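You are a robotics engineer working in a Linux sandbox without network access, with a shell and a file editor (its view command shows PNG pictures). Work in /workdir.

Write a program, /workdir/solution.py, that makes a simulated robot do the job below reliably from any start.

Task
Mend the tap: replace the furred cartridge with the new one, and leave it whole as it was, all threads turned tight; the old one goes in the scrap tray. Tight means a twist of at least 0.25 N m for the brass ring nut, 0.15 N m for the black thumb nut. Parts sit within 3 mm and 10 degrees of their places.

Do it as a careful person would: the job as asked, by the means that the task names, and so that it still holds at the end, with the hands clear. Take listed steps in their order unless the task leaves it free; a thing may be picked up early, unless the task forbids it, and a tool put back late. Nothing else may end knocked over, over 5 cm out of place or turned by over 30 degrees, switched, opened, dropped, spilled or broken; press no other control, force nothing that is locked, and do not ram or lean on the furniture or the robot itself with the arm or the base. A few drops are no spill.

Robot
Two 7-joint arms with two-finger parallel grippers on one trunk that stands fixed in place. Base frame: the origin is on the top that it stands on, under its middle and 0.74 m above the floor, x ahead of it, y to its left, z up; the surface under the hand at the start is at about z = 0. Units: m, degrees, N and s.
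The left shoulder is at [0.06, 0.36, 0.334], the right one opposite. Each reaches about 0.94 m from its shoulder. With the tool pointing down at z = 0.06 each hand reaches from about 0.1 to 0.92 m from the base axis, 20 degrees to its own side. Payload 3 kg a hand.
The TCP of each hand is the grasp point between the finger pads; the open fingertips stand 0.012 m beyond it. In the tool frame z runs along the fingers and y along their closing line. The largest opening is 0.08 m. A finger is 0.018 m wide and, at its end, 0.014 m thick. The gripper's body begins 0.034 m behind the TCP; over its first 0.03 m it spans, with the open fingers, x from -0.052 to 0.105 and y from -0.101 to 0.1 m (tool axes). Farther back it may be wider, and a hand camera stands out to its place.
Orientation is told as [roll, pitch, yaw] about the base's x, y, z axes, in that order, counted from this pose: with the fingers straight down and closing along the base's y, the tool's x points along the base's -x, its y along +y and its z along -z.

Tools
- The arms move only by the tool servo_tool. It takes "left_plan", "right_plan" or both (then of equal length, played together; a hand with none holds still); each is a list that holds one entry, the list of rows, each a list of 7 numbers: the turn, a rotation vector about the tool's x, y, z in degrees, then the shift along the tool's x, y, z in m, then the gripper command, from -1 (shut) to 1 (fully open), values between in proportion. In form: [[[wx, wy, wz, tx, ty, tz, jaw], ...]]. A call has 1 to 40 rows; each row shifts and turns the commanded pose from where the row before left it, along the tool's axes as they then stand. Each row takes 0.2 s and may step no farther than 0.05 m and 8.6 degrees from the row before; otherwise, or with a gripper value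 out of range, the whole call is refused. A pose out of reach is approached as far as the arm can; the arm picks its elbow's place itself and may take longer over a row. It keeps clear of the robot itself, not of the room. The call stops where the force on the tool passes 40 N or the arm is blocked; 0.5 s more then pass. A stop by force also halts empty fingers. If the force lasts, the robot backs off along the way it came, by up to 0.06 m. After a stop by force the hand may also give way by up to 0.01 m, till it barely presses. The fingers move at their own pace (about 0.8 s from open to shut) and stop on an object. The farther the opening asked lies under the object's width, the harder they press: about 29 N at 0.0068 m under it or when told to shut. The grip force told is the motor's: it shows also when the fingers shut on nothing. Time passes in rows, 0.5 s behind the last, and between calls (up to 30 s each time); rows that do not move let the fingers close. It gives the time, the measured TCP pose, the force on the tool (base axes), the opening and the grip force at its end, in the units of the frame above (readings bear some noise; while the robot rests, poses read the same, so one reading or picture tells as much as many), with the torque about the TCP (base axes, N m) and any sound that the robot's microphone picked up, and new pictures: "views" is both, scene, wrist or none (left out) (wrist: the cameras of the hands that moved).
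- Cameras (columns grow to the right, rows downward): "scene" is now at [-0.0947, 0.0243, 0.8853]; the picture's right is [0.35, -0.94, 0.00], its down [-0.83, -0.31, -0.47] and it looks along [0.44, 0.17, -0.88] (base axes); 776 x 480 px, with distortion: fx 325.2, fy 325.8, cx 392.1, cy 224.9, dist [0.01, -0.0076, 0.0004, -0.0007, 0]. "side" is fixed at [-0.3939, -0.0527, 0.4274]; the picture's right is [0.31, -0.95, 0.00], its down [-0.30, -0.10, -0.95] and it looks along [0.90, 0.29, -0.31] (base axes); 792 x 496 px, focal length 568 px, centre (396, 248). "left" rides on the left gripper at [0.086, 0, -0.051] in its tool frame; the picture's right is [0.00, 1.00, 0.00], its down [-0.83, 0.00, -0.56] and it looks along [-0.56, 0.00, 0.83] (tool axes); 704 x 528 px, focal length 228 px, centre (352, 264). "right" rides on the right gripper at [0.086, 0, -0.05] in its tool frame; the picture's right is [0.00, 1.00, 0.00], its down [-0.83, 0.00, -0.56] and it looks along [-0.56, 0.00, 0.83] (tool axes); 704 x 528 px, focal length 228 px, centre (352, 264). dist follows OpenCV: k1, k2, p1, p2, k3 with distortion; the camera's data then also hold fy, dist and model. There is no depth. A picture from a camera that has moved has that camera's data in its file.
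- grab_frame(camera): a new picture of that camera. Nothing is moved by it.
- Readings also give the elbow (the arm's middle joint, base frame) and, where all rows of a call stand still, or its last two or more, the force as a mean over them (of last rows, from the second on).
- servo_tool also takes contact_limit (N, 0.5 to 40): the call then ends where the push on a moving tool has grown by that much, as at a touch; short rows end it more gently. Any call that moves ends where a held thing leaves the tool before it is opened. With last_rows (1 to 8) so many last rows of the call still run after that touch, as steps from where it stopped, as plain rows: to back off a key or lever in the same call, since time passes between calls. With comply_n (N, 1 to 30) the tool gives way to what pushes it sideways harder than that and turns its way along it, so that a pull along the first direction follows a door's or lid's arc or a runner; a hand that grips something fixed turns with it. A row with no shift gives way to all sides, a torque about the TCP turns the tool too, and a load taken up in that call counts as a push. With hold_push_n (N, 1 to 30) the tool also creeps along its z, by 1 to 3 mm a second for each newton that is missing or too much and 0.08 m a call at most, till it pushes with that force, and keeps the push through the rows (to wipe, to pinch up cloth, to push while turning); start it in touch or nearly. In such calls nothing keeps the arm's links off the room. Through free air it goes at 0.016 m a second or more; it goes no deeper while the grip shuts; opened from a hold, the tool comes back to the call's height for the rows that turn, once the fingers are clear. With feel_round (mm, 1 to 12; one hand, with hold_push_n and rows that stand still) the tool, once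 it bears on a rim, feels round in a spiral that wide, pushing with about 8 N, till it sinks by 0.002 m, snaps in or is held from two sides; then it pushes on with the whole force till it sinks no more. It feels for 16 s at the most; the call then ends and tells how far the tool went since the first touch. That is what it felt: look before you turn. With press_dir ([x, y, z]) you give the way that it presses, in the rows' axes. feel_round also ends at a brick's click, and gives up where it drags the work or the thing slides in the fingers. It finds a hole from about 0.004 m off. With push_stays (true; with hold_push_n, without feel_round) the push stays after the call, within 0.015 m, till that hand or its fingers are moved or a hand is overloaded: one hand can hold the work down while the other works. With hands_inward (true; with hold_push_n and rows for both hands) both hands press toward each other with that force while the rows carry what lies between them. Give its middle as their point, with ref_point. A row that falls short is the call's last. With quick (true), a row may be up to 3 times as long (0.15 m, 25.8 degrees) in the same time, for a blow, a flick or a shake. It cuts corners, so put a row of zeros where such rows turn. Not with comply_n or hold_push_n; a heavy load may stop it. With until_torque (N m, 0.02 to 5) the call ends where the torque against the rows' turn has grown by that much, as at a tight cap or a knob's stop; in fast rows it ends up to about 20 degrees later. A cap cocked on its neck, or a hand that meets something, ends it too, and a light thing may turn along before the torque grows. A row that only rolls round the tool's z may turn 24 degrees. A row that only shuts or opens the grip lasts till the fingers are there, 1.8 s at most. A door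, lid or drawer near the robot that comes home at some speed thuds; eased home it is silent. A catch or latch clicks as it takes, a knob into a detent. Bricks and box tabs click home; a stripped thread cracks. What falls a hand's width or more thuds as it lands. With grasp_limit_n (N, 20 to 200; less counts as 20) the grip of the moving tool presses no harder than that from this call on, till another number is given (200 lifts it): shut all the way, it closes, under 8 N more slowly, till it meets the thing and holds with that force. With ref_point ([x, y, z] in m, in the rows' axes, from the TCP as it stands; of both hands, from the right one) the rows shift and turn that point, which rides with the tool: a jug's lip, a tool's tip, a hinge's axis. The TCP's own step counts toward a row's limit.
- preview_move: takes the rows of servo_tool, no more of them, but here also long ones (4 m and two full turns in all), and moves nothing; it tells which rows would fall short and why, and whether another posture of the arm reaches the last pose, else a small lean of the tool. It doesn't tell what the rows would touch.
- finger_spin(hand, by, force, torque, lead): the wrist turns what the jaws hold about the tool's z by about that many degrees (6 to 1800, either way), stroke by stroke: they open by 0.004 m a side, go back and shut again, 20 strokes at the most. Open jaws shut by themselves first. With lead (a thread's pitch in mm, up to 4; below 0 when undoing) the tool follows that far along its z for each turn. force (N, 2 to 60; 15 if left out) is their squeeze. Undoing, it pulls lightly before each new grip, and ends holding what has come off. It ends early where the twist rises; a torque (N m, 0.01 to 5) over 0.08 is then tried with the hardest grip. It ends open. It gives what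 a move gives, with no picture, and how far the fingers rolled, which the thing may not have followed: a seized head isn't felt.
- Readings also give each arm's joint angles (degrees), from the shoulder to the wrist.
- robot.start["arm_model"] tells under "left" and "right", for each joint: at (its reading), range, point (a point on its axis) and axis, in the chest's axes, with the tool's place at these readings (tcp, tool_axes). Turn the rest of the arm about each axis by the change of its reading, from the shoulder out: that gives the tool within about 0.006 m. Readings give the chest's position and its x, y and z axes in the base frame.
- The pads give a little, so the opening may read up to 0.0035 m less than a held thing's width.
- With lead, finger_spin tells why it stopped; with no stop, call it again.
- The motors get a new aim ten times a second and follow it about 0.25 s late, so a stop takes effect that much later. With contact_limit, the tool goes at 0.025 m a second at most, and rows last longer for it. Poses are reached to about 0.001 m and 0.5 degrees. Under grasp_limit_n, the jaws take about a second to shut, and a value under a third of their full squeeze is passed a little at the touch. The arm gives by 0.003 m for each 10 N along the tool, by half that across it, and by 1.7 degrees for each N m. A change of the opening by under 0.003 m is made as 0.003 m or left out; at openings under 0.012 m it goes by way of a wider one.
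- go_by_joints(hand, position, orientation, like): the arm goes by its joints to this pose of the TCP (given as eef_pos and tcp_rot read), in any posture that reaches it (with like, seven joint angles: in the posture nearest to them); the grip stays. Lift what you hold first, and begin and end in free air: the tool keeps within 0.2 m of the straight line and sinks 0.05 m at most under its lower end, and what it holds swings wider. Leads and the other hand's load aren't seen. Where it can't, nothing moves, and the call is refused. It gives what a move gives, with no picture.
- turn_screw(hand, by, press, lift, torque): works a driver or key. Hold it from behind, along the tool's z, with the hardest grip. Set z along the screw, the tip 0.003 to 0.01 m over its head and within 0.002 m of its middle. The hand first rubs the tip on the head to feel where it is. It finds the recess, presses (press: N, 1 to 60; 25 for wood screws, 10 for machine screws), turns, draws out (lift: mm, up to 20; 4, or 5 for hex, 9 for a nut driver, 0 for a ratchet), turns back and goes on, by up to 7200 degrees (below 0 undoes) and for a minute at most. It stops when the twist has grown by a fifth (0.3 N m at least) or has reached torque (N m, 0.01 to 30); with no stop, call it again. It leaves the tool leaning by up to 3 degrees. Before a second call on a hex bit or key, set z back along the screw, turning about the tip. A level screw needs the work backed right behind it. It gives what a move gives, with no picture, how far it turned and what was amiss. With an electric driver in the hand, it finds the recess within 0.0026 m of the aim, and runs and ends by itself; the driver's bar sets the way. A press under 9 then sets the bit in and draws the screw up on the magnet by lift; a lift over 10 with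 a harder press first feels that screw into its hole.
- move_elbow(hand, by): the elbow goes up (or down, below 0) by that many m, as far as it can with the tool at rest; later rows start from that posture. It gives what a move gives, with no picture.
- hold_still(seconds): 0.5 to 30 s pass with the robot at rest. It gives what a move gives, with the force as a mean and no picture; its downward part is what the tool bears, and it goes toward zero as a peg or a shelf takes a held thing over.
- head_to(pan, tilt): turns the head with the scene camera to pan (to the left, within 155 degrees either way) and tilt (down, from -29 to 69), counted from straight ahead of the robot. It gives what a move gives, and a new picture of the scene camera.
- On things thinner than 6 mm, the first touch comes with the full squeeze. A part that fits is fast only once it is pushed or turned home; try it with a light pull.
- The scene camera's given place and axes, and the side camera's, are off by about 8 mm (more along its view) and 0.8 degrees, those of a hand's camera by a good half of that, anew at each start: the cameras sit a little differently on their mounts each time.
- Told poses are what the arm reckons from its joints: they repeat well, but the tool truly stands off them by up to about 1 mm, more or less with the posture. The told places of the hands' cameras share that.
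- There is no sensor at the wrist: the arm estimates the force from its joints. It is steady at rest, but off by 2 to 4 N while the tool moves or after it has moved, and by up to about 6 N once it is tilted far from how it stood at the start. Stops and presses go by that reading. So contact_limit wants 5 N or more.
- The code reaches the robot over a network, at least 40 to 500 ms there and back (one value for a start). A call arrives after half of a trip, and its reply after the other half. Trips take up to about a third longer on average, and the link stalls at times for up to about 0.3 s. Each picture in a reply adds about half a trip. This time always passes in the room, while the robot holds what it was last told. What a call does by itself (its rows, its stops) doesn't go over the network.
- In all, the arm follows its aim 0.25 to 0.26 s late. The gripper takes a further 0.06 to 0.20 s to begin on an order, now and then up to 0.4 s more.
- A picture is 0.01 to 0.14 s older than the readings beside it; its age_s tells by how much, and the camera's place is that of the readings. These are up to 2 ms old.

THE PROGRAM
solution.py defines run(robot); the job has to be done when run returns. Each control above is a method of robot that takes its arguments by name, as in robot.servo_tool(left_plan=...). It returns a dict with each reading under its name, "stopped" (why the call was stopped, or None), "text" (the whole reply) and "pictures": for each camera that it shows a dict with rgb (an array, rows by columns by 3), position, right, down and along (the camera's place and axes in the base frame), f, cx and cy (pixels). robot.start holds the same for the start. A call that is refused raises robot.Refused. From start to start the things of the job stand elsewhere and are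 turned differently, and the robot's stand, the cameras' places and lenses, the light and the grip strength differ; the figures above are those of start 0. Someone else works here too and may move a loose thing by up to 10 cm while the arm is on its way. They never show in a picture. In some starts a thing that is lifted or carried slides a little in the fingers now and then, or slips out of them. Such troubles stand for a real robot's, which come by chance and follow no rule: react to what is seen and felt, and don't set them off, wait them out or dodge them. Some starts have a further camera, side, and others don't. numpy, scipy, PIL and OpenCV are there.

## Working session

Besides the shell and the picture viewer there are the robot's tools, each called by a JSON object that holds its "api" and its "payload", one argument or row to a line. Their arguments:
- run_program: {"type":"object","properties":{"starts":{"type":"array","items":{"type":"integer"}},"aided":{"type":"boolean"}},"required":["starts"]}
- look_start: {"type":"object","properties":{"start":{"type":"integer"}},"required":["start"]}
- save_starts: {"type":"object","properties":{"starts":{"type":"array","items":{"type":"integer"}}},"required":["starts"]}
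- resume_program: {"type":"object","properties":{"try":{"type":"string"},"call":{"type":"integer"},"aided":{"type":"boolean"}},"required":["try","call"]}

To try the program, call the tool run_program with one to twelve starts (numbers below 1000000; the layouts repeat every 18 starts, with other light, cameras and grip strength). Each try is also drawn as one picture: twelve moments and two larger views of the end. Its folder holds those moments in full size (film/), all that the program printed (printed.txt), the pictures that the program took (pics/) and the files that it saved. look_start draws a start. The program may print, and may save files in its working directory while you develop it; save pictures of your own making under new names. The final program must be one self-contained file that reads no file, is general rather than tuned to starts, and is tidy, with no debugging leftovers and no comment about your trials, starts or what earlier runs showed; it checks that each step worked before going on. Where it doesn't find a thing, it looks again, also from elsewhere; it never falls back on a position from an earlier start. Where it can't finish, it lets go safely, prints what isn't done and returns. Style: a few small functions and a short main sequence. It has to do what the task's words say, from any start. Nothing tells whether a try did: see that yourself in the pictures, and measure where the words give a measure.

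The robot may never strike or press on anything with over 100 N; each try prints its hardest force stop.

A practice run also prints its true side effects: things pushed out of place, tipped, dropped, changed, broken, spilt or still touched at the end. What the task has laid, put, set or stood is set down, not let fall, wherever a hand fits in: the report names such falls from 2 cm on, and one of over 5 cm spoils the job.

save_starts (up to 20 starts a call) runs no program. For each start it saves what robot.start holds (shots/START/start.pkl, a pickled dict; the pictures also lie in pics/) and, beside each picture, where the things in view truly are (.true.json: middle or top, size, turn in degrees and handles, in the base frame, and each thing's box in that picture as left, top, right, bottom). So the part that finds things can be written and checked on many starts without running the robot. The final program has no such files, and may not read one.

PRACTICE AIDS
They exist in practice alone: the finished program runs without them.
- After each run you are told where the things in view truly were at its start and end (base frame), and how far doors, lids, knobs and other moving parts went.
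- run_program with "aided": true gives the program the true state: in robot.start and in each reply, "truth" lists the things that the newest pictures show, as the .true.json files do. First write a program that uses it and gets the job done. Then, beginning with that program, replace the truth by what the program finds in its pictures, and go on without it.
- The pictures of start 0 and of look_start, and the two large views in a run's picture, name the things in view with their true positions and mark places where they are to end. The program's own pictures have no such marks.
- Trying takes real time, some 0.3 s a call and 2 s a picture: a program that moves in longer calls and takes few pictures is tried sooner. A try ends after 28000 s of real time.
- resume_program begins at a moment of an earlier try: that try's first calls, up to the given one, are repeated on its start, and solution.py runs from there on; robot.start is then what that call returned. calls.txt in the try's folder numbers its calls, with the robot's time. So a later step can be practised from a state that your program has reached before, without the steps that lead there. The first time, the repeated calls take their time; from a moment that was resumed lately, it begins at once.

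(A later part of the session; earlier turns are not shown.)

{"api": "run_program", "payload": {
  "starts": [1,3,5,6,7,8],
  "aided": true
}}

```text
start 1: the program ran to its end; ended at 561 s after 245 calls; force stops 0; side effects: none; picture: runs/013_start1/film.png
truly, at the start (base frame, m): cartridge middle [0.425, 0.401, 0.04], turned 69.0 degrees; mixer lever middle [0.353, 0.226, 0.139], turned -135.0 degrees; chrome cover middle [0.375, 0.247, 0.112], turned -135.0 degrees; black thumb nut middle [0.375, 0.247, 0.158], turned -135.0 degrees; mixer scrap top [0.184, 0.071, 0.004], turned -135.0 degrees; leaflet middle [0.588, 0.072, 0.133], turned -152.0 degrees
truly, at the end (base frame, m): cartridge middle [0.425, 0.401, 0.04], turned 69.0 degrees; mixer lever middle [0.353, 0.226, 0.139], turned -135.0 degrees; chrome cover middle [0.375, 0.247, 0.112], turned -135.0 degrees; black thumb nut middle [0.375, 0.247, 0.158], turned -123.0 degrees; mixer scrap top [0.184, 0.071, 0.004], turned -135.0 degrees; leaflet middle [0.588, 0.072, 0.133], turned -152.0 degrees; scrap tray middle [0.184, 0.071, 0.015], turned -135.0 degrees
.] -124.0 0  []
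more wall 905 t 470.0 p [ -1.1   0.2 167.5] yaw -84.4 F [-1.8  3.1  0. ] Tz 0.47 gap 0.0234 | [  0.   0. 158.] -125.0 0  []
more wall 913 t 472.0 p [ -1.1   0.3 167.5] yaw -86.5 F [-1.4  2.7  0. ] Tz 0.34 gap 0.0234 | [  0.   0. 158.] -126.0 0  []
less wall 921 t 474.1 p [ -1.    0.2 167.5] yaw -85.5 F [-1.7  1.8  0.8] Tz -0.06 gap 0.0234 | [  0.   0. 158.] -126.0 0  []
less wall 928 t 476.1 p [-1.000e+00  1.000e-01  1.675e+02] yaw -83.4 F [0.8 2.9 0. ] Tz -0.03 gap 0.0231 | [  0.   0. 158.] -126.0 0  []
less wall 936 t 478.1 p [ -1.    0.  167.5] yaw -81.5 F [-0.6  3.1 -0.3] Tz -0.18 gap 0.0231 | [  0.   0. 158.] -126.0 0  []
less wall 945 t 480.1 p [-1.000e+00 -1.000e-01  1.675e+02] yaw -79.7 F [-0.1  3.4 -0.2] Tz -0.27 gap 0.0231 | [  0.   0. 158.] -125.0 0  []
less wall 952 t 482.1 p [ -1.   -0.2 167.5] yaw -77.4 F [-0.1  3.9  0.1] Tz -0.2 gap 0.0231 | [  0.   0. 158.] -124.0 0  []
less wall 960 t 484.0 p [ -1.   -0.2 167.5] yaw -75.6 F [ 0.4  3.8 -0.3] Tz -0.18 gap 0.0231 | [  0.   0. 158.] -122.0 0  []
less wall 968 t 486.0 p [ -0.9  -0.2 167.5] yaw -73.5 F [-0.5  3.3 -0.2] Tz -0.15 gap 0.0231 | [  0.   0. 158.] -120.0 0  []
less wall 976 t 488.1 p [ -0.9  -0.2 167.5] yaw -71.2 F [-0.4  2.8 -0.3] Tz -0.15 gap 0.0231 | [  0.   0. 158.] -118.0 0  []
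less wall 982 t 490.1 p [ -0.9  -0.2 167.5] yaw -69.3 F [ 0.4  2.9 -0.1] Tz -0.14 gap 0.0231 | [  0.   0. 158.] -117.0 0  []
less wall 991 t 492.1 p [ -0.9  -0.2 167.5] yaw -67.4 F [-0.1  2.6  0.6] Tz -0.03 gap 0.0231 | [  0.   0. 158.] -115.0 0  []
less wall 997 t 494.2 p [ -0.9  -0.2 167.5] yaw -65.2 F [0.1 2.5 0.1] Tz -0.09 gap 0.0231 | [  0.   0. 158.] -113.0 0  []
less wall 1003 t 496.2 p [ -0.8  -0.2 167.5] yaw -63.3 F [-1.2  2.7  0. ] Tz -0.13 gap 0.0231 | [  0.   0. 158.] -111.0 0  []
less wall 1010 t 498.4 p [ -0.8  -0.2 167.6] yaw -61.2 F [-1.3  2.6  0.4] Tz -0.03 gap 0.0231 | [  0.   0. 158.] -109.0 0  []
less wall 1017 t 500.4 p [ -0.8  -0.2 167.6] yaw -59.3 F [-0.7  1.9  0.4] Tz -0.04 gap 0.0231 | [  0.   0. 158.] -107.0 0  []
tight 0.4 wall 1064 t 519.9 p [ -1.   -0.2 167.1] yaw -79.1 F [-1.1  1.2 -1.3] Tz 0.13 gap 0.0363 | [  0.   0. 158.] -121.0 0  ['fingers rolled: 200.0']
tight 0.6 wall 1106 t 539.7 p [ -1.    1.3 166.7] yaw -99.3 F [-3.2  0.7 -0.4] Tz 0.04 gap 0.0375 | [  0.   0. 158.] -121.0 0  ['fingers rolled: 200.0']
tight 1.0 wall 1139 t 558.6 p [ -1.4   0.  166.8] yaw -119.3 F [ 0.6  1.  -0.5] Tz 0.11 gap 0.0384 | [  0.   0. 158.] -123.0 0  ['fingers rolled: 200.0']

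start 3: the program ran to its end; ended at 316 s after 169 calls; force stops 7, the hardest at 291 N; side effects: none; picture: runs/013_start3/film.png
truly, at the start (base frame, m): cartridge middle [0.423, -0.129, 0.04], turned -19.0 degrees; mixer lever middle [0.34, -0.212, 0.139], turned -45.0 degrees; chrome cover middle [0.318, -0.191, 0.112], turned -45.0 degrees; black thumb nut middle [0.318, -0.191, 0.158], turned -45.0 degrees; mixer scrap top [0.495, -0.382, 0.004], turned -45.0 degrees; leaflet middle [0.632, -0.051, 0.133], turned -52.0 degrees; scrap tray middle [0.495, -0.382, 0.015], turned -45.0 degrees
truly, at the end (base frame, m): cartridge middle [0.423, -0.129, 0.04], turned -19.0 degrees; mixer lever middle [0.34, -0.213, 0.147], turned -45.0 degrees; chrome cover middle [0.318, -0.191, 0.112], turned -45.0 degrees; black thumb nut middle [0.355, -0.35, 0.009], turned -55.0 degrees; furred cartridge middle [0.317, -0.192, 0.117], turned -45.0 degrees; mixer scrap top [0.495, -0.382, 0.004], turned -45.0 degrees; scrap tray middle [0.495, -0.382, 0.015], turned -45.0 degrees; leaflet middle [0.632, -0.051, 0.133], turned -52.0 degrees
 22. -22. 138.] -45.0 3 stopped in row 4 (right hand): it sank a []
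stopped in row 4 (right hand): it sank and bears again, or is held from two sides; the commanded pose is now the measured one
lever [0, 0] 0 -6 wall 473 t 265.2 p [  1.   -0.3 159.6] yaw 135.1 F [ 0.3 -1.7  1.2] Tz 0.14 gap 0.0375 | [ 21. -22. 150.] -46.0 14 stopped in row 11 (right hand): the forc []
   feel wall 486 t 269.7 p [ 1.700e+00 -1.000e-01  1.526e+02] yaw 135.3 F [-1.4 -1.   1.6] Tz 0.28 gap 0.0375 | [ 22. -22. 145.] -45.0 9 stopped in row 4 (right hand): it sank a []
stopped in row 4 (right hand): it sank and bears again, or is held from two sides; the commanded pose is now the measured one
lever [0, -0.003] 0 0 wall 499 t 275.6 p [  0.5  -2.2 158.9] yaw 134.9 F [-1.9  3.1 -0.1] Tz 0.03 gap 0.0375 | [ 21. -25. 154.] -46.0 4 stopped in row 11 (right hand): the forc []
   feel wall 509 t 279.8 p [8.00e-01 1.00e-01 1.52e+02] yaw 135.8 F [-1.4  0.3  0.6] Tz 0.05 gap 0.0375 | [ 22. -22. 147.] -45.0 6 stopped in row 4 (right hand): it sank a []
stopped in row 4 (right hand): it sank and bears again, or is held from two sides; the commanded pose is now the measured one
lever [0, 0] 0 0 wall 526 t 288.9 p [  0.9   0.2 152.2] yaw 135.0 F [-1.2  0.   1.7] Tz -0.02 gap 0.0375 | [ 22. -22. 147.] -46.0 6 stopped in row 14 (right hand): the forc []
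   feel wall 538 t 293.4 p [  0.8   0.3 152. ] yaw 135.6 F [-1.4  1.2  2.3] Tz 0.04 gap 0.0375 | [ 22. -22. 147.] -45.0 5 stopped in row 4 (right hand): it sank a []
stopped in row 4 (right hand): it sank and bears again, or is held from two sides; the commanded pose is now the measured one
lever on wall 550 t 298.8 p [  0.6   0.2 153.9] yaw 135.1 F [-0.8 -0.8 -0.4] Tz -0.04 gap 0.0375 | [ 22. -22. 149.] -45.0 5 stopped in row 13 (r []
 t 315.3 p [0.3546, -0.3493, 0.1997] rot [0.1, 0.0, 134.8] F [-0.8, 0.0, -0.5] T [-0.02, -0.01, -0.22] gap 0.0 gf 22.4 q [129.0, 59.8, -116.6, 167.9, 57.9, 65.8, -173.9]  
     ['stops so far: 7, the hardest at 291 N']
      TRUE cartridge [0.423, -0.129, 0.04] [0.035, 0.038, 0.079] yaw -19.0 tilt 0 [0.0, 0.079]
      TRUE mixer lever [0.34, -0.213, 0.147] [0.099, 0.038, 0.021] yaw -45.0 tilt 6 [0.131, 0.162]
      TRUE chrome cover [0.318, -0.191, 0.112] [0.055, 0.055, 0.028] yaw -45.0 tilt 0 [0.098, 0.126]
      TRUE black thumb nut [0.355, -0.35, 0.009] [0.025, 0.025, 0.017] yaw -55.0 tilt 0 [0.0, 0.017]
      TRUE furred cartridge [0.317, -0.192, 0.117] [0.035, 0.038, 0.079] yaw -45.0 tilt 0 [0.078, 0.157]
lost

start 5: the program ran to its end; ended at 527 s after 239 calls; force stops 0; side effects: none; picture: runs/013_start5/film.png
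truly, at the start (base frame, m): cartridge middle [0.202, 0.253, 0.04], turned -47.0 degrees; mixer lever middle [0.353, 0.226, 0.139], turned -135.0 degrees; chrome cover middle [0.375, 0.247, 0.112], turned -135.0 degrees; black thumb nut middle [0.375, 0.247, 0.158], turned -135.0 degrees; mixer scrap top [0.184, 0.071, 0.004], turned -135.0 degrees; leaflet middle [0.637, 0.13, 0.133], turned -148.0 degrees
truly, at the end (base frame, m): cartridge middle [0.202, 0.253, 0.04], turned -47.0 degrees; mixer lever middle [0.353, 0.225, 0.139], turned -135.0 degrees; chrome cover middle [0.375, 0.247, 0.112], turned -135.0 degrees; black thumb nut middle [0.375, 0.247, 0.158], turned -149.0 degrees; mixer scrap top [0.184, 0.071, 0.004], turned -135.0 degrees; leaflet middle [0.637, 0.13, 0.133], turned -148.0 degrees; scrap tray middle [0.184, 0.071, 0.015], turned -135.0 degrees
0.   0. 158.] -151.0 0  []
more wall 870 t 431.9 p [  0.7   0.6 165.7] yaw -120.8 F [-1.5 -0.2  0.5] Tz 0.19 gap 0.024 | [  0.   0. 158.] -151.0 0  []
less wall 875 t 433.8 p [  0.7   0.5 165.7] yaw -119.5 F [-1.5 -1.7  0.5] Tz -0.17 gap 0.024 | [  0.   0. 158.] -151.0 0  []
less wall 883 t 435.6 p [  0.6   0.5 165.7] yaw -117.4 F [-2.   0.5  1.2] Tz -0.09 gap 0.0238 | [  0.   0. 158.] -151.0 0  []
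less wall 889 t 437.5 p [  0.7   0.5 165.7] yaw -115.5 F [-2.2 -0.1  1. ] Tz -0.02 gap 0.0235 | [  0.   0. 158.] -151.0 0  []
less wall 896 t 439.4 p [  0.6   0.5 165.7] yaw -113.4 F [-2.5  1.   0.9] Tz -0.22 gap 0.0235 | [  0.   0. 158.] -151.0 0  []
less wall 902 t 441.2 p [  0.5   0.4 165.7] yaw -111.5 F [-1.9  0.5  2. ] Tz -0.26 gap 0.0235 | [  0.   0. 158.] -151.0 0  []
less wall 910 t 443.1 p [  0.5   0.2 165.7] yaw -109.6 F [-1.7  0.9  1.9] Tz -0.2 gap 0.0232 | [  0.   0. 158.] -151.0 0  []
less wall 917 t 444.9 p [  0.4   0.2 165.7] yaw -107.5 F [-2.6  2.4  1.9] Tz -0.26 gap 0.0232 | [  0.   0. 158.] -151.0 0  []
less wall 923 t 446.8 p [  0.4   0.2 165.8] yaw -105.7 F [-2.8  0.6  0.8] Tz -0.18 gap 0.0232 | [  0.   0. 158.] -150.0 0  []
less wall 930 t 448.6 p [  0.4   0.2 165.8] yaw -103.7 F [-3.   1.   2.1] Tz -0.18 gap 0.0232 | [  0.   0. 158.] -149.0 0  []
less wall 938 t 450.5 p [  0.4   0.  165.8] yaw -101.7 F [-2.2  0.2  0.2] Tz -0.22 gap 0.0232 | [  0.   0. 158.] -148.0 0  []
less wall 943 t 452.3 p [ 3.000e-01 -1.000e-01  1.658e+02] yaw -99.6 F [-2.4  1.   1.6] Tz -0.29 gap 0.0232 | [  0.   0. 158.] -147.0 0  []
less wall 951 t 454.2 p [ 3.000e-01 -1.000e-01  1.658e+02] yaw -97.5 F [-1.7  0.4  0.7] Tz -0.28 gap 0.0232 | [  0.   0. 158.] -145.0 0  []
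less wall 957 t 456.1 p [ 3.000e-01 -1.000e-01  1.658e+02] yaw -95.5 F [-2.1  2.3  1.7] Tz -0.11 gap 0.0232 | [  0.   0. 158.] -143.0 0  []
less wall 963 t 457.9 p [ 3.000e-01 -1.000e-01  1.658e+02] yaw -93.4 F [-2.2  1.9  1.1] Tz -0.1 gap 0.0232 | [  0.   0. 158.] -141.0 0  []
tight 0.4 wall 1021 t 486.5 p [ 3.000e-01 -1.000e-01  1.656e+02] yaw -83.9 F [-2.5  1.1  1.7] Tz 0.06 gap 0.037 | [  0.   0. 158.] -148.0 0 it turns too hard, or the strokes slip,  ['fingers rolled: 160.0']
tight 0.6 wall 1060 t 506.7 p [ 1.000e-01 -5.000e-01  1.658e+02] yaw -103.5 F [-2.2  0.6  0.2] Tz -0.06 gap 0.0386 | [  0.   0. 158.] -148.0 0  ['fingers rolled: 200.0']
tight 1.0 wall 1093 t 524.9 p [  0.   -0.3 165.8] yaw -123.7 F [-1.7  0.9  0.6] Tz -0.03 gap 0.0375 | [  0.   0. 158.] -149.0 0  ['fingers rolled: 200.0']

start 6: the program ran to its end; ended at 344 s after 166 calls; force stops 5, the hardest at 365 N; side effects: none; picture: runs/013_start6/film.png
truly, at the start (base frame, m): cartridge middle [0.166, -0.071, 0.04], turned 124.0 degrees; mixer lever middle [0.34, -0.212, 0.139], turned -45.0 degrees; chrome cover middle [0.318, -0.191, 0.112], turned -45.0 degrees; black thumb nut middle [0.318, -0.191, 0.158], turned -45.0 degrees; mixer scrap top [0.495, -0.382, 0.004], turned -45.0 degrees; leaflet middle [0.582, -0.022, 0.133], turned -26.0 degrees; scrap tray middle [0.495, -0.382, 0.015], turned -45.0 degrees
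truly, at the end (base frame, m): cartridge middle [0.166, -0.071, 0.04], turned 124.0 degrees; mixer lever middle [0.34, -0.213, 0.138], turned -45.0 degrees; chrome cover middle [0.318, -0.191, 0.112], turned -45.0 degrees; black thumb nut middle [0.349, -0.356, 0.009], turned -49.0 degrees; furred cartridge middle [0.317, -0.192, 0.117], turned -45.0 degrees; mixer scrap top [0.495, -0.382, 0.004], turned -45.0 degrees; scrap tray middle [0.495, -0.382, 0.015], turned -45.0 degrees; leaflet middle [0.582, -0.022, 0.133], turned -26.0 degrees
w the measured one
lever [0, 0] 0 3 wall 542 t 270.9 p [1.000e-01 1.000e-01 1.428e+02] yaw 134.8 F [-0.8 -2.6 -0.6] Tz 0.06 gap 0.0372 | [ 22. -22. 139.] -45.0 1 stopped in row 18 (right hand): the forc []
lever [0, 0] 0 -6 wall 561 t 280.9 p [  0.6  -0.2 159.5] yaw 135.0 F [ 0.5 -2.7 -1.5] Tz 0.21 gap 0.0372 | [ 22. -21. 151.] -45.0 10 stopped in row 10 (right hand): the forc []
   feel wall 570 t 284.8 p [  1.1  -1.2 153.2] yaw 135.2 F [ 1.2  0.8 -1.1] Tz 0.19 gap 0.0372 | [ 22. -22. 145.] -45.0 9 stopped in row 4 (right hand): it sank a []
stopped in row 4 (right hand): it sank and bears again, or is held from two sides; the commanded pose is now the measured one
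lever [0, -0.003] 0 0 wall 585 t 291.7 p [  0.6  -2.6 159. ] yaw 135.2 F [-0.7  0.8 -1.8] Tz 0.11 gap 0.0372 | [ 22. -24. 154.] -45.0 4 stopped in row 11 (right hand): the forc []
   feel wall 600 t 297.5 p [  0.6   0.2 142.5] yaw 135.3 F [ 0.2 -0.7 -0.6] Tz 0.27 gap 0.0372 | [ 22. -22. 138.] -45.0 3 stopped in row 4 (right hand): it sank a []
stopped in row 4 (right hand): it sank and bears again, or is held from two sides; the commanded pose is now the measured one
lever [0, 0] 0 0 wall 617 t 307.4 p [ -0.7   0.  158.8] yaw 134.7 F [ 0.7 -0.2 -5.1] Tz 0.09 gap 0.0372 | [ 21. -22. 154.] -45.0 3 stopped in row 11 (right hand): the forc []
   feel wall 630 t 313.5 p [  0.2  -0.4 142.9] yaw 135.2 F [ 0.1 -2.1 -2. ] Tz 0.04 gap 0.0372 | [ 22. -22. 138.] -45.0 3 stopped in row 4 (right hand): it sank a []
stopped in row 4 (right hand): it sank and bears again, or is held from two sides; the commanded pose is now the measured one
lever on wall 652 t 324.9 p [ 1.000e-01 -3.000e-01  1.431e+02] yaw 135.2 F [ 0.4 -0.9 -1.9] Tz 0.09 gap 0.0372 | [ 22. -22. 139.] -45.0 3 stopped in row 18 (r []
 t 343.4 p [0.3485, -0.3565, 0.2008] rot [-0.3, -0.1, 134.8] F [0.7, -1.6, -2.5] T [0.02, 0.06, -0.1] gap 0.0 gf 33.2 q [-46.7, -55.2, 58.0, 169.8, 53.1, 61.1, -171.7]  
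     ['stops so far: 5, the hardest at 365 N']
      TRUE cartridge [0.166, -0.071, 0.04] [0.035, 0.038, 0.079] yaw 124.0 tilt 0 [0.0, 0.079]
      TRUE mixer lever [0.34, -0.213, 0.138] [0.099, 0.038, 0.021] yaw -45.0 tilt 3 [0.125, 0.151]
      TRUE chrome cover [0.318, -0.191, 0.112] [0.055, 0.055, 0.028] yaw -45.0 tilt 0 [0.098, 0.126]
      TRUE black thumb nut [0.349, -0.356, 0.009] [0.025, 0.025, 0.017] yaw -49.0 tilt 0 [0.0, 0.017]
      TRUE furred cartridge [0.317, -0.192, 0.117] [0.035, 0.038, 0.079] yaw -45.0 tilt 0 [0.078, 0.157]
lost

start 7: the program ran to its end; ended at 481 s after 240 calls; force stops 0; side effects: none; picture: runs/013_start7/film.png
truly, at the start (base frame, m): cartridge middle [0.304, 0.49, 0.04], turned 7.0 degrees; mixer lever middle [0.353, 0.226, 0.139], turned -135.0 degrees; chrome cover middle [0.375, 0.247, 0.112], turned -135.0 degrees; black thumb nut middle [0.375, 0.247, 0.158], turned -135.0 degrees; mixer scrap top [0.184, 0.071, 0.004], turned -135.0 degrees; leaflet middle [0.558, 0.044, 0.133], turned -153.0 degrees
truly, at the end (base frame, m): cartridge middle [0.304, 0.49, 0.04], turned 7.0 degrees; mixer lever middle [0.353, 0.226, 0.139], turned -135.0 degrees; chrome cover middle [0.375, 0.247, 0.112], turned -135.0 degrees; black thumb nut middle [0.375, 0.247, 0.158], turned -149.0 degrees; mixer scrap top [0.184, 0.071, 0.004], turned -135.0 degrees; leaflet middle [0.558, 0.044, 0.133], turned -153.0 degrees; scrap tray middle [0.184, 0.071, 0.015], turned -135.0 degrees
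l 765 t 400.2 p [1.000e-01 3.000e-01 1.644e+02] yaw -50.9 F [ 0.6 -2.   0.5] Tz 0.23 gap 0.0232 | [  0.   0. 158.] -144.0 0  []
less wall 770 t 401.7 p [1.000e-01 3.000e-01 1.644e+02] yaw -49.8 F [ 1.3  0.5 -0.3] Tz -0.2 gap 0.0232 | [  0.   0. 158.] -143.0 0  []
less wall 775 t 403.1 p [1.000e-01 3.000e-01 1.644e+02] yaw -47.8 F [-0.3  0.   0.2] Tz -0.22 gap 0.0232 | [  0.   0. 158.] -141.0 0  []
less wall 781 t 404.6 p [1.000e-01 3.000e-01 1.644e+02] yaw -45.6 F [1.2 1.1 0.6] Tz -0.23 gap 0.0232 | [  0.   0. 158.] -139.0 0  []
less wall 786 t 406.1 p [1.000e-01 3.000e-01 1.644e+02] yaw -43.7 F [ 0.7 -0.1  0.5] Tz -0.08 gap 0.0232 | [  0.   0. 158.] -137.0 0  []
less wall 791 t 407.6 p [1.000e-01 3.000e-01 1.645e+02] yaw -41.5 F [ 1.2  0.7 -1.4] Tz -0.15 gap 0.0232 | [  0.   0. 158.] -134.0 0  []
less wall 797 t 409.0 p [1.000e-01 3.000e-01 1.645e+02] yaw -39.4 F [-0.1  0.4 -0.3] Tz -0.06 gap 0.0232 | [  0.   0. 158.] -132.0 0  []
less wall 802 t 410.6 p [1.000e-01 3.000e-01 1.645e+02] yaw -37.4 F [-0.1 -0.1 -0.3] Tz -0.1 gap 0.0232 | [  0.   0. 158.] -130.0 0  []
less wall 806 t 412.3 p [1.000e-01 3.000e-01 1.645e+02] yaw -35.4 F [ 0.4 -0.4  0.5] Tz -0.06 gap 0.0232 | [  0.   0. 158.] -128.0 0  []
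less wall 810 t 413.8 p [1.000e-01 4.000e-01 1.645e+02] yaw -33.5 F [ 0.6 -0.6 -1.2] Tz -0.06 gap 0.0232 | [  0.   0. 158.] -127.0 0  []
less wall 815 t 415.2 p [1.000e-01 4.000e-01 1.645e+02] yaw -31.4 F [-0.7  0.9 -1.3] Tz -0.17 gap 0.0232 | [  0.   0. 158.] -124.0 0  []
less wall 820 t 416.7 p [1.000e-01 4.000e-01 1.645e+02] yaw -29.2 F [-0.5  1.3 -0.1] Tz -0.11 gap 0.0232 | [  0.   0. 158.] -122.0 0  []
less wall 827 t 418.2 p [1.000e-01 4.000e-01 1.645e+02] yaw -27.5 F [-0.6  0.9 -0.3] Tz -0.07 gap 0.0232 | [  0.   0. 158.] -120.0 0  []
less wall 833 t 419.8 p [1.000e-01 4.000e-01 1.645e+02] yaw -25.7 F [ 0.7 -0.5 -1.2] Tz -0.13 gap 0.0232 | [  0.   0. 158.] -119.0 0  []
less wall 838 t 421.3 p [1.000e-01 4.000e-01 1.645e+02] yaw -23.5 F [ 0.7  0.5 -0.1] Tz -0.01 gap 0.0232 | [  0.   0. 159.] -116.0 0  []
tight 0.4 wall 866 t 432.8 p [ -1.7   1.4 164.9] yaw 136.4 F [-0.1 -0.6 -0.5] Tz -0.16 gap 0.0372 | [  0.   0. 158.] -145.0 0  ['fingers rolled: 200.0']
tight 0.6 wall 905 t 451.9 p [  2.   -2.2 164.8] yaw 117.0 F [ 0.9  0.8 -0.9] Tz -0.07 gap 0.0378 | [  0.   0. 158.] -146.0 0  ['fingers rolled: 200.0']
tight 1.0 wall 963 t 478.9 p [ -1.7   8.  166.4] yaw -82.2 F [ 0.2  0.9 -0.7] Tz -0.06 gap 0.0371 | [  0.   0. 158.] -149.0 0  ['fingers rolled: 200.0']

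start 8: the program ran to its end; ended at 327 s after 189 calls; force stops 5, the hardest at 314 N; side effects: none; picture: runs/013_start8/film.png
truly, at the start (base frame, m): cartridge middle [0.265, -0.092, 0.04], turned 12.0 degrees; mixer lever middle [0.34, -0.212, 0.139], turned -45.0 degrees; chrome cover middle [0.318, -0.191, 0.112], turned -45.0 degrees; black thumb nut middle [0.318, -0.191, 0.158], turned -45.0 degrees; mixer scrap top [0.495, -0.382, 0.004], turned -45.0 degrees; leaflet middle [0.581, -0.022, 0.133], turned -30.0 degrees; scrap tray middle [0.495, -0.382, 0.015], turned -45.0 degrees
truly, at the end (base frame, m): cartridge middle [0.265, -0.092, 0.04], turned 12.0 degrees; mixer lever middle [0.34, -0.213, 0.138], turned -45.0 degrees; chrome cover middle [0.318, -0.191, 0.112], turned -45.0 degrees; black thumb nut middle [0.355, -0.346, 0.012], turned -40.0 degrees; furred cartridge middle [0.317, -0.192, 0.117], turned -45.0 degrees; mixer scrap top [0.495, -0.382, 0.004], turned -45.0 degrees; scrap tray middle [0.495, -0.382, 0.015], turned -45.0 degrees; leaflet middle [0.581, -0.022, 0.133], turned -30.0 degrees
ides; the commanded pose is now the measured one
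lever [0, 0] 0 3 wall 531 t 264.8 p [  0.2   0.3 157.9] yaw 134.7 F [ 0.3  0.9 -1.6] Tz 0.03 gap 0.0372 | [ 23. -22. 154.] -45.0 2 stopped in row 11 (right hand): the forc []
   feel wall 539 t 268.6 p [ -0.6   0.8 142.9] yaw 134.7 F [0.1 1.7 0.9] Tz 0.05 gap 0.0372 | [ 22. -22. 138.] -45.0 2 stopped in row 4 (right hand): it sank a []
stopped in row 4 (right hand): it sank and bears again, or is held from two sides; the commanded pose is now the measured one
lever [0, 0] 0 -6 wall 555 t 276.9 p [ -0.3   0.4 160.1] yaw 134.9 F [ 0.2 -0.4  0.7] Tz 0.12 gap 0.0372 | [ 22. -21. 151.] -45.0 11 stopped in row 10 (right hand): the forc []
   feel wall 570 t 282.9 p [  0.5  -0.2 153.4] yaw 134.5 F [-1.9  1.5  0.8] Tz 0.22 gap 0.0372 | [ 22. -22. 145.] -45.0 9 stopped in row 4 (right hand): it sank a []
stopped in row 4 (right hand): it sank and bears again, or is held from two sides; the commanded pose is now the measured one
lever [0, -0.003] 0 0 wall 580 t 288.5 p [ -0.2  -2.6 168.4] yaw 135.4 F [-1.   1.7 -2.1] Tz 0.18 gap 0.0372 | [ 22. -25. 163.] -44.0 4 stopped in row 6 (right hand): the force []
   feel wall 596 t 294.9 p [ -0.7   0.7 142.6] yaw 134.7 F [-2.7  1.   2. ] Tz 0.21 gap 0.0372 | [ 22. -22. 138.] -45.0 3 stopped in row 4 (right hand): it sank a []
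stopped in row 4 (right hand): it sank and bears again, or is held from two sides; the commanded pose is now the measured one
lever [0, 0] 0 0 wall 613 t 304.7 p [ -0.5   0.5 143.2] yaw 134.8 F [-2.   0.4  0.6] Tz 0.16 gap 0.0372 | [ 22. -22. 138.] -45.0 3 stopped in row 18 (right hand): the forc []
lever on wall 627 t 313.7 p [  0.    0.4 152.6] yaw 135.2 F [-1.8 -0.3  2.5] Tz 0.28 gap 0.0372 | [ 22. -22. 148.] -45.0 3 stopped in row 14 (r []
 t 326.9 p [0.3521, -0.3471, 0.2] rot [-0.3, 0.2, 135.3] F [-1.2, 0.2, 1.4] T [-0.03, -0.28, -0.2] gap 0.0 gf 32.0 q [134.7, 54.3, -121.5, 169.3, 53.1, 60.1, -170.3]  
     ['stops so far: 5, the hardest at 314 N']
      TRUE cartridge [0.265, -0.092, 0.04] [0.035, 0.038, 0.079] yaw 12.0 tilt 0 [0.0, 0.079]
      TRUE mixer lever [0.34, -0.213, 0.138] [0.099, 0.038, 0.021] yaw -45.0 tilt 3 [0.125, 0.151]
      TRUE chrome cover [0.318, -0.191, 0.112] [0.055, 0.055, 0.028] yaw -45.0 tilt 0 [0.098, 0.126]
      TRUE black thumb nut [0.355, -0.346, 0.012] [0.025, 0.025, 0.017] yaw -40.0 tilt 86 [-0.006, 0.03]
      TRUE furred cartridge [0.317, -0.192, 0.117] [0.035, 0.038, 0.079] yaw -45.0 tilt 0 [0.078, 0.157]
lost
```

```bash
cd /workdir; for d in $(ls -d runs/* | tail -6); do echo $d; wc -l $d/printed.txt; done
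```

```text
runs/013_start1
71 runs/013_start1/printed.txt
runs/013_start3
46 runs/013_start3/printed.txt
runs/013_start5
70 runs/013_start5/printed.txt
runs/013_start6
44 runs/013_start6/printed.txt
runs/013_start7
66 runs/013_start7/printed.txt
runs/013_start8
48 runs/013_start8/printed.txt
```

```bash
cd /workdir; ls; ls dev runs; cat dev/lib.py; cat dev/show.py
```

```text
dev
pics
runs
shots
solution.py
start0
dev:
e1.py
e10.py
e2.py
e3.py
e4.py
e5.py
e6.py
e7.py
e8.py
e9.py
lib.py
show.py

runs:
002_start0
003_start0
004_start0
005_start0
006_start0
007_start0
008_start0
009_start0
010_start0
011_start0
012_start1
012_start3
012_start5
012_start6
013_start1
013_start3
013_start5
013_start6
013_start7
013_start8
import numpy as np, cv2, time, pickle
from scipy.spatial.transform import Rotation as Rot
R0 = np.diag([-1.0, 1.0, -1.0])
def rot(rpy):
    return Rot.from_euler('xyz', rpy, degrees=True).as_matrix() @ R0
def down(yaw, pitch=0, roll=0):
    return rot([roll, pitch, yaw])
class Arm:
    def __init__(s, robot, hand):
        s.robot, s.hand = robot, hand
        s.r = robot.start
        s.jaw = 1.0 if s.gap > 0.078 else (-1.0 if s.r[hand+'_finger_force']>5 else s.gap/0.04-1)
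    @property
    def p(s): return np.array(s.r[s.hand+'_eef_pos'])
    @property
    def R(s): return rot(s.r[s.hand+'_tcp_rot'])
    @property
    def yaw(s): return s.r[s.hand+'_tcp_rot'][2]
    @property
    def gap(s): return s.r[s.hand+'_finger_gap']
    @property
    def F(s): return np.array(s.r[s.hand+'_contact_force'])
    def show(s, tag=''):
        r,h=s.r,s.hand
        print(tag, 't',r['t'],'p',r[h+'_eef_pos'],'rot',r[h+'_tcp_rot'],'F',r[h+'_contact_force'],'T',r[h+'_ft_torque'],'gap',r[h+'_finger_gap'],'gf',r[h+'_finger_force'],'q',r[h+'_joint angles'],'STOP' if r['stopped'] else '', r['stopped'] or '')
        extra=[l for l in r['text'].split('\n') if not l.startswith(('left_','right_','t:','chest','head')) and 'joints allow' not in l]
        if extra: print('    ',extra)
    def rows(s, rows, **kw):
        kw.setdefault('views','none')
        s.r = s.robot.servo_tool(**{s.hand+'_plan':[[[float(v) for v in r] for r in rows]]}, **kw)
        return s.r
    def plan(s, p, R, step=0.04, turn=8.0):
        p0,Ra=s.p,s.R
        w=Rot.from_matrix(Ra.T@R).as_rotvec()
        n=max(1,int(np.ceil(max(np.linalg.norm(p-p0)/step, np.degrees(np.linalg.norm(w))/turn))))
        rows=[]
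        for i in range(n):
            Ri=Ra@Rot.from_rotvec(w*i/n).as_matrix()
            rows.append([*np.degrees(w/n),*(Ri.T@(p-p0)/n),s.jaw])
        return rows
    def go(s,p,R=None,step=0.04,turn=8.0,**kw):
        rows=s.plan(np.array(p,float),s.R if R is None else R,step,turn)
        for i in range(0,len(rows),40):
            s.rows(rows[i:i+40],**kw)
            if s.r['stopped']: break
        return s.r
    def grip(s,gap,**kw):
        s.jaw=float(np.clip(gap/0.04-1,-1,1))
        return s.rows([[0,0,0,0,0,0,s.jaw]],**kw)
    def pic(s,cam=None):
        cam=cam or s.hand
        r=s.robot.grab_frame(camera=cam)
        return r
    def call(s,name,**kw):
        s.r=getattr(s.robot,name)(hand=s.hand,**kw)
        return s.r
def truth(r, only=None, skip=('leaflet','mixer scrap','scrap tray')):
    for t in r.get('truth',[]):
        if t['name'] not in skip and (only is None or any(o in t['name'] for o in only)): print('      TRUE',t['name'],t['centre'],t['size'],'yaw',t['yaw'],'tilt',t['tilt'],t['foot_top_z'])
def snap(a,only=None,side=False):
    truth(a.pic(),only)
    if side: a.pic('side')
def fine(a,p,R,tol=0.0004,n=4):
    p=np.array(p,float)
    a.go(p,R)
    for i in range(n):
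        if np.linalg.norm(a.p-p)<tol: break
        a.go(p,R)
def find(r,name):
    return [t for t in r['truth'] if t['name']==name][0]
def creep(a,z,lim=6,step=0.002,**kw):
    d=a.p[2]-z; n=max(1,int(np.ceil(abs(d)/step)))
    a.rows([[0,0,0,*(a.R.T@np.array([0,0,-d/n])),a.jaw]]*n,contact_limit=lim,**kw)
    a.r['text']=a.r['text'].replace("the force on the tool changed by as much as was asked; the commanded pose now lies on the row's line, as far along as the tool got",'touch')
    if a.r['stopped']: a.r['stopped']=a.r['stopped'][:20]
import sys,cv2,glob,numpy as np
# show.py out.png scale x0 y0 x1 y1 cols files...
out,sc,x0,y0,x1,y1,cols=sys.argv[1],float(sys.argv[2]),*map(int,sys.argv[3:8])
ims=[]
for f in sys.argv[8:]:
    im=cv2.imread(f)[y0:y1,x0:x1]
    im=cv2.resize(im,None,fx=sc,fy=sc,interpolation=cv2.INTER_CUBIC if sc>1 else cv2.INTER_AREA)
    cv2.putText(im,f.split('/')[-1][:-4] if len(set(x.split('/')[1] for x in sys.argv[8:]))==1 else f.split('/')[1]+' '+f.split('/')[-1][:3],(5,18),0,0.6,(255,255,0),2)
    ims.append(im)
h=max(i.shape[0] for i in ims);w=max(i.shape[1] for i in ims)
ims=[cv2.copyMakeBorder(i,0,h-i.shape[0],0,w-i.shape[1],0) for i in ims]
while len(ims)%cols: ims.append(ims[0]*0)
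cv2.imwrite(out,np.vstack([np.hstack(ims[i:i+cols]) for i in range(0,len(ims),cols)]))
```

```bash
cd /workdir; cat dev/e10.py; ls runs/013_start1 runs/013_start1/pics | head -80
```

```text
def held(a):
    if a.gap<0.004 or 'left the tool' in (a.r['stopped'] or ''):
        a.show(); truth(a.pic()); a.pic('side'); raise Lost
def brief(a,tag,name):
    t=find(a.pic(),name)
    print(tag,'wall %.0f'%(time.time()-T0),'t',a.r['t'],'p',np.round((a.p-[*TAP,0])*1000,1),'yaw',a.yaw,'F',a.F,'Tz',a.r[a.hand+'_ft_torque'][2],'gap',a.gap,'|',np.round((np.array(t['centre'])-[*TAP,0])*1000),t['yaw'],t['tilt'],(a.r['stopped'] or '')[:40],[l for l in a.r['text'].split('\n') if l.startswith(('heard','fingers','felt'))])
class Lost(Exception): pass
def run(robot):
    try: go(robot)
    except Lost: print('lost')
def go(robot):
    global T0,TAP
    T0=time.time()
    t=find(robot.start,'black thumb nut'); tap=TAP=np.array(t['centre'][:2]); yaw=t['yaw']+180
    a=Arm(robot,'left' if tap[1]>0 else 'right')
    R=down(yaw)
    a.go([*tap,0.26],R); a.grip(0.04)
    a.go([*tap,0.19],R); fine(a,[*tap,0.1645],R)
    a.grip(0)
    for i in range(3):
        a.call('finger_spin',by=-1800,lead=-1.0,force=20,torque=0.6); brief(a,'off','black thumb nut')
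        if a.r['stopped']: break
    assert 'come off' in a.r['stopped']
    held(a); a.jaw=-1
    a.go([*tap,0.185],step=0.01); a.go([*tap,0.185],R)
    for d in ([0,0],[0.001,0],[0,0.0015],[-0.002,0],[0,-0.003],[0.004,0]):
        fine(a,[*(tap+d),0.18],R); held(a)
        creep(a,0.16,lim=6); brief(a,'try %s'%d,'black thumb nut')
        a.go([*(tap+d),0.18],R,step=0.01)
    P=np.array([0.45,0.48]) if tap[1]>0 else np.array([0.36,-0.36])
    a.go([*P,0.2],R); held(a); a.go([*P,0.03],R); held(a); creep(a,0.005); a.grip(0.06); a.go([*P,0.2],R); a.go([*tap,0.2],R)
    fine(a,[*tap,0.143],R); a.grip(0)
    a.go([*tap,0.18],R,step=0.01); held(a)
    for d,dy,dp in (([0,0],0,0),([0.001,0],0,0),([0,0.0015],0,0),([-0.002,0],0,0),([0,0],3,0),([0,0],-6,0),([0,0],10,0),([0,0],0,3),([0,0],0,-6),([0,-0.003],0,0),([0,0],0,0)):
        Q=down(yaw+dy)@Rot.from_euler('y',dp,degrees=True).as_matrix()
        fine(a,[*(tap+d),0.176],Q); held(a)
        n=18
        a.rows([[0,0,0,*(a.R.T@np.array([0,0,-0.002])),a.jaw]]*n,contact_limit=6); brief(a,'lever %s %s %s'%(d,dy,dp),'mixer lever')
        if a.p[2]>0.146:
            a.rows([[0,0,0,0,0,0,a.jaw]]*4,hold_push_n=8,feel_round=3); brief(a,'   feel','mixer lever'); print(a.r['text'].split('\n')[-1])
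        a.go([*(tap+d),0.176],Q,step=0.01)
    fine(a,[*tap,0.176],R); creep(a,0.138); brief(a,'lever on','mixer lever')
    a.grip(0.06); a.go([*tap,0.2],R); a.go([*P,0.2],R)
    t=find(a.pic(),'black thumb nut'); P=np.array(t['centre'][:2])
    fine(a,[*P,0.015],R); a.grip(0); a.go([*P,0.2],R,step=0.025); held(a); a.go([*tap,0.2],R,step=0.025); held(a)
    fine(a,[*tap,0.18],R); creep(a,0.16); brief(a,'knob on','black thumb nut')
    for i in range(3):
        a.call('finger_spin',by=1800,lead=1.0,force=20,torque=0.25); brief(a,'tight','black thumb nut')
        if a.r['stopped']: break
    a.grip(0); brief(a,'regrip','black thumb nut')
    for k in range(8):
        a.rows([[0,0,2,0,0,0,-1]]+[[0,0,0,0,0,0,-1]]*3); brief(a,'more','black thumb nut')
    for k in range(14):
        a.rows([[0,0,-2,0,0,0,-1]]+[[0,0,0,0,0,0,-1]]*3); brief(a,'less','black thumb nut')
    for tq in (0.4,0.6,1.0):
        a.call('finger_spin',by=200,lead=1.0,force=20,torque=tq); brief(a,'tight %s'%tq,'black thumb nut')
    a.grip(0.06); a.go([*tap,0.2])
runs/013_start1:
calls.txt
film
film.png
pics
printed.txt
solution.py

runs/013_start1/pics:
000_left.json
000_left.png
000_right.json
000_right.png
000_scene.json
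000_scene.png
000_side.json
000_side.png
014_left.json
014_left.png
017_left.json
017_left.png
025_left.json
025_left.png
035_left.json
035_left.png
042_left.json
042_left.png
051_left.json
051_left.png
060_left.json
060_left.png
069_left.json
069_left.png
090_left.json
090_left.png
092_left.json
092_left.png
101_left.json
101_left.png
103_left.json
103_left.png
109_left.json
109_left.png
111_left.json
111_left.png
120_left.json
120_left.png
123_left.json
123_left.png
131_left.json
131_left.png
134_left.json
134_left.png
138_left.json
138_left.png
141_left.json
141_left.png
149_left.json
149_left.png
152_left.json
152_left.png
157_left.json
157_left.png
159_left.json
159_left.png
168_left.json
168_left.png
170_left.json
170_left.png
178_left.json
178_left.png
180_left.json
180_left.png
185_left.json
185_left.png
188_left.json
188_left.png
196_left.json
196_left.png
200_left.json
```

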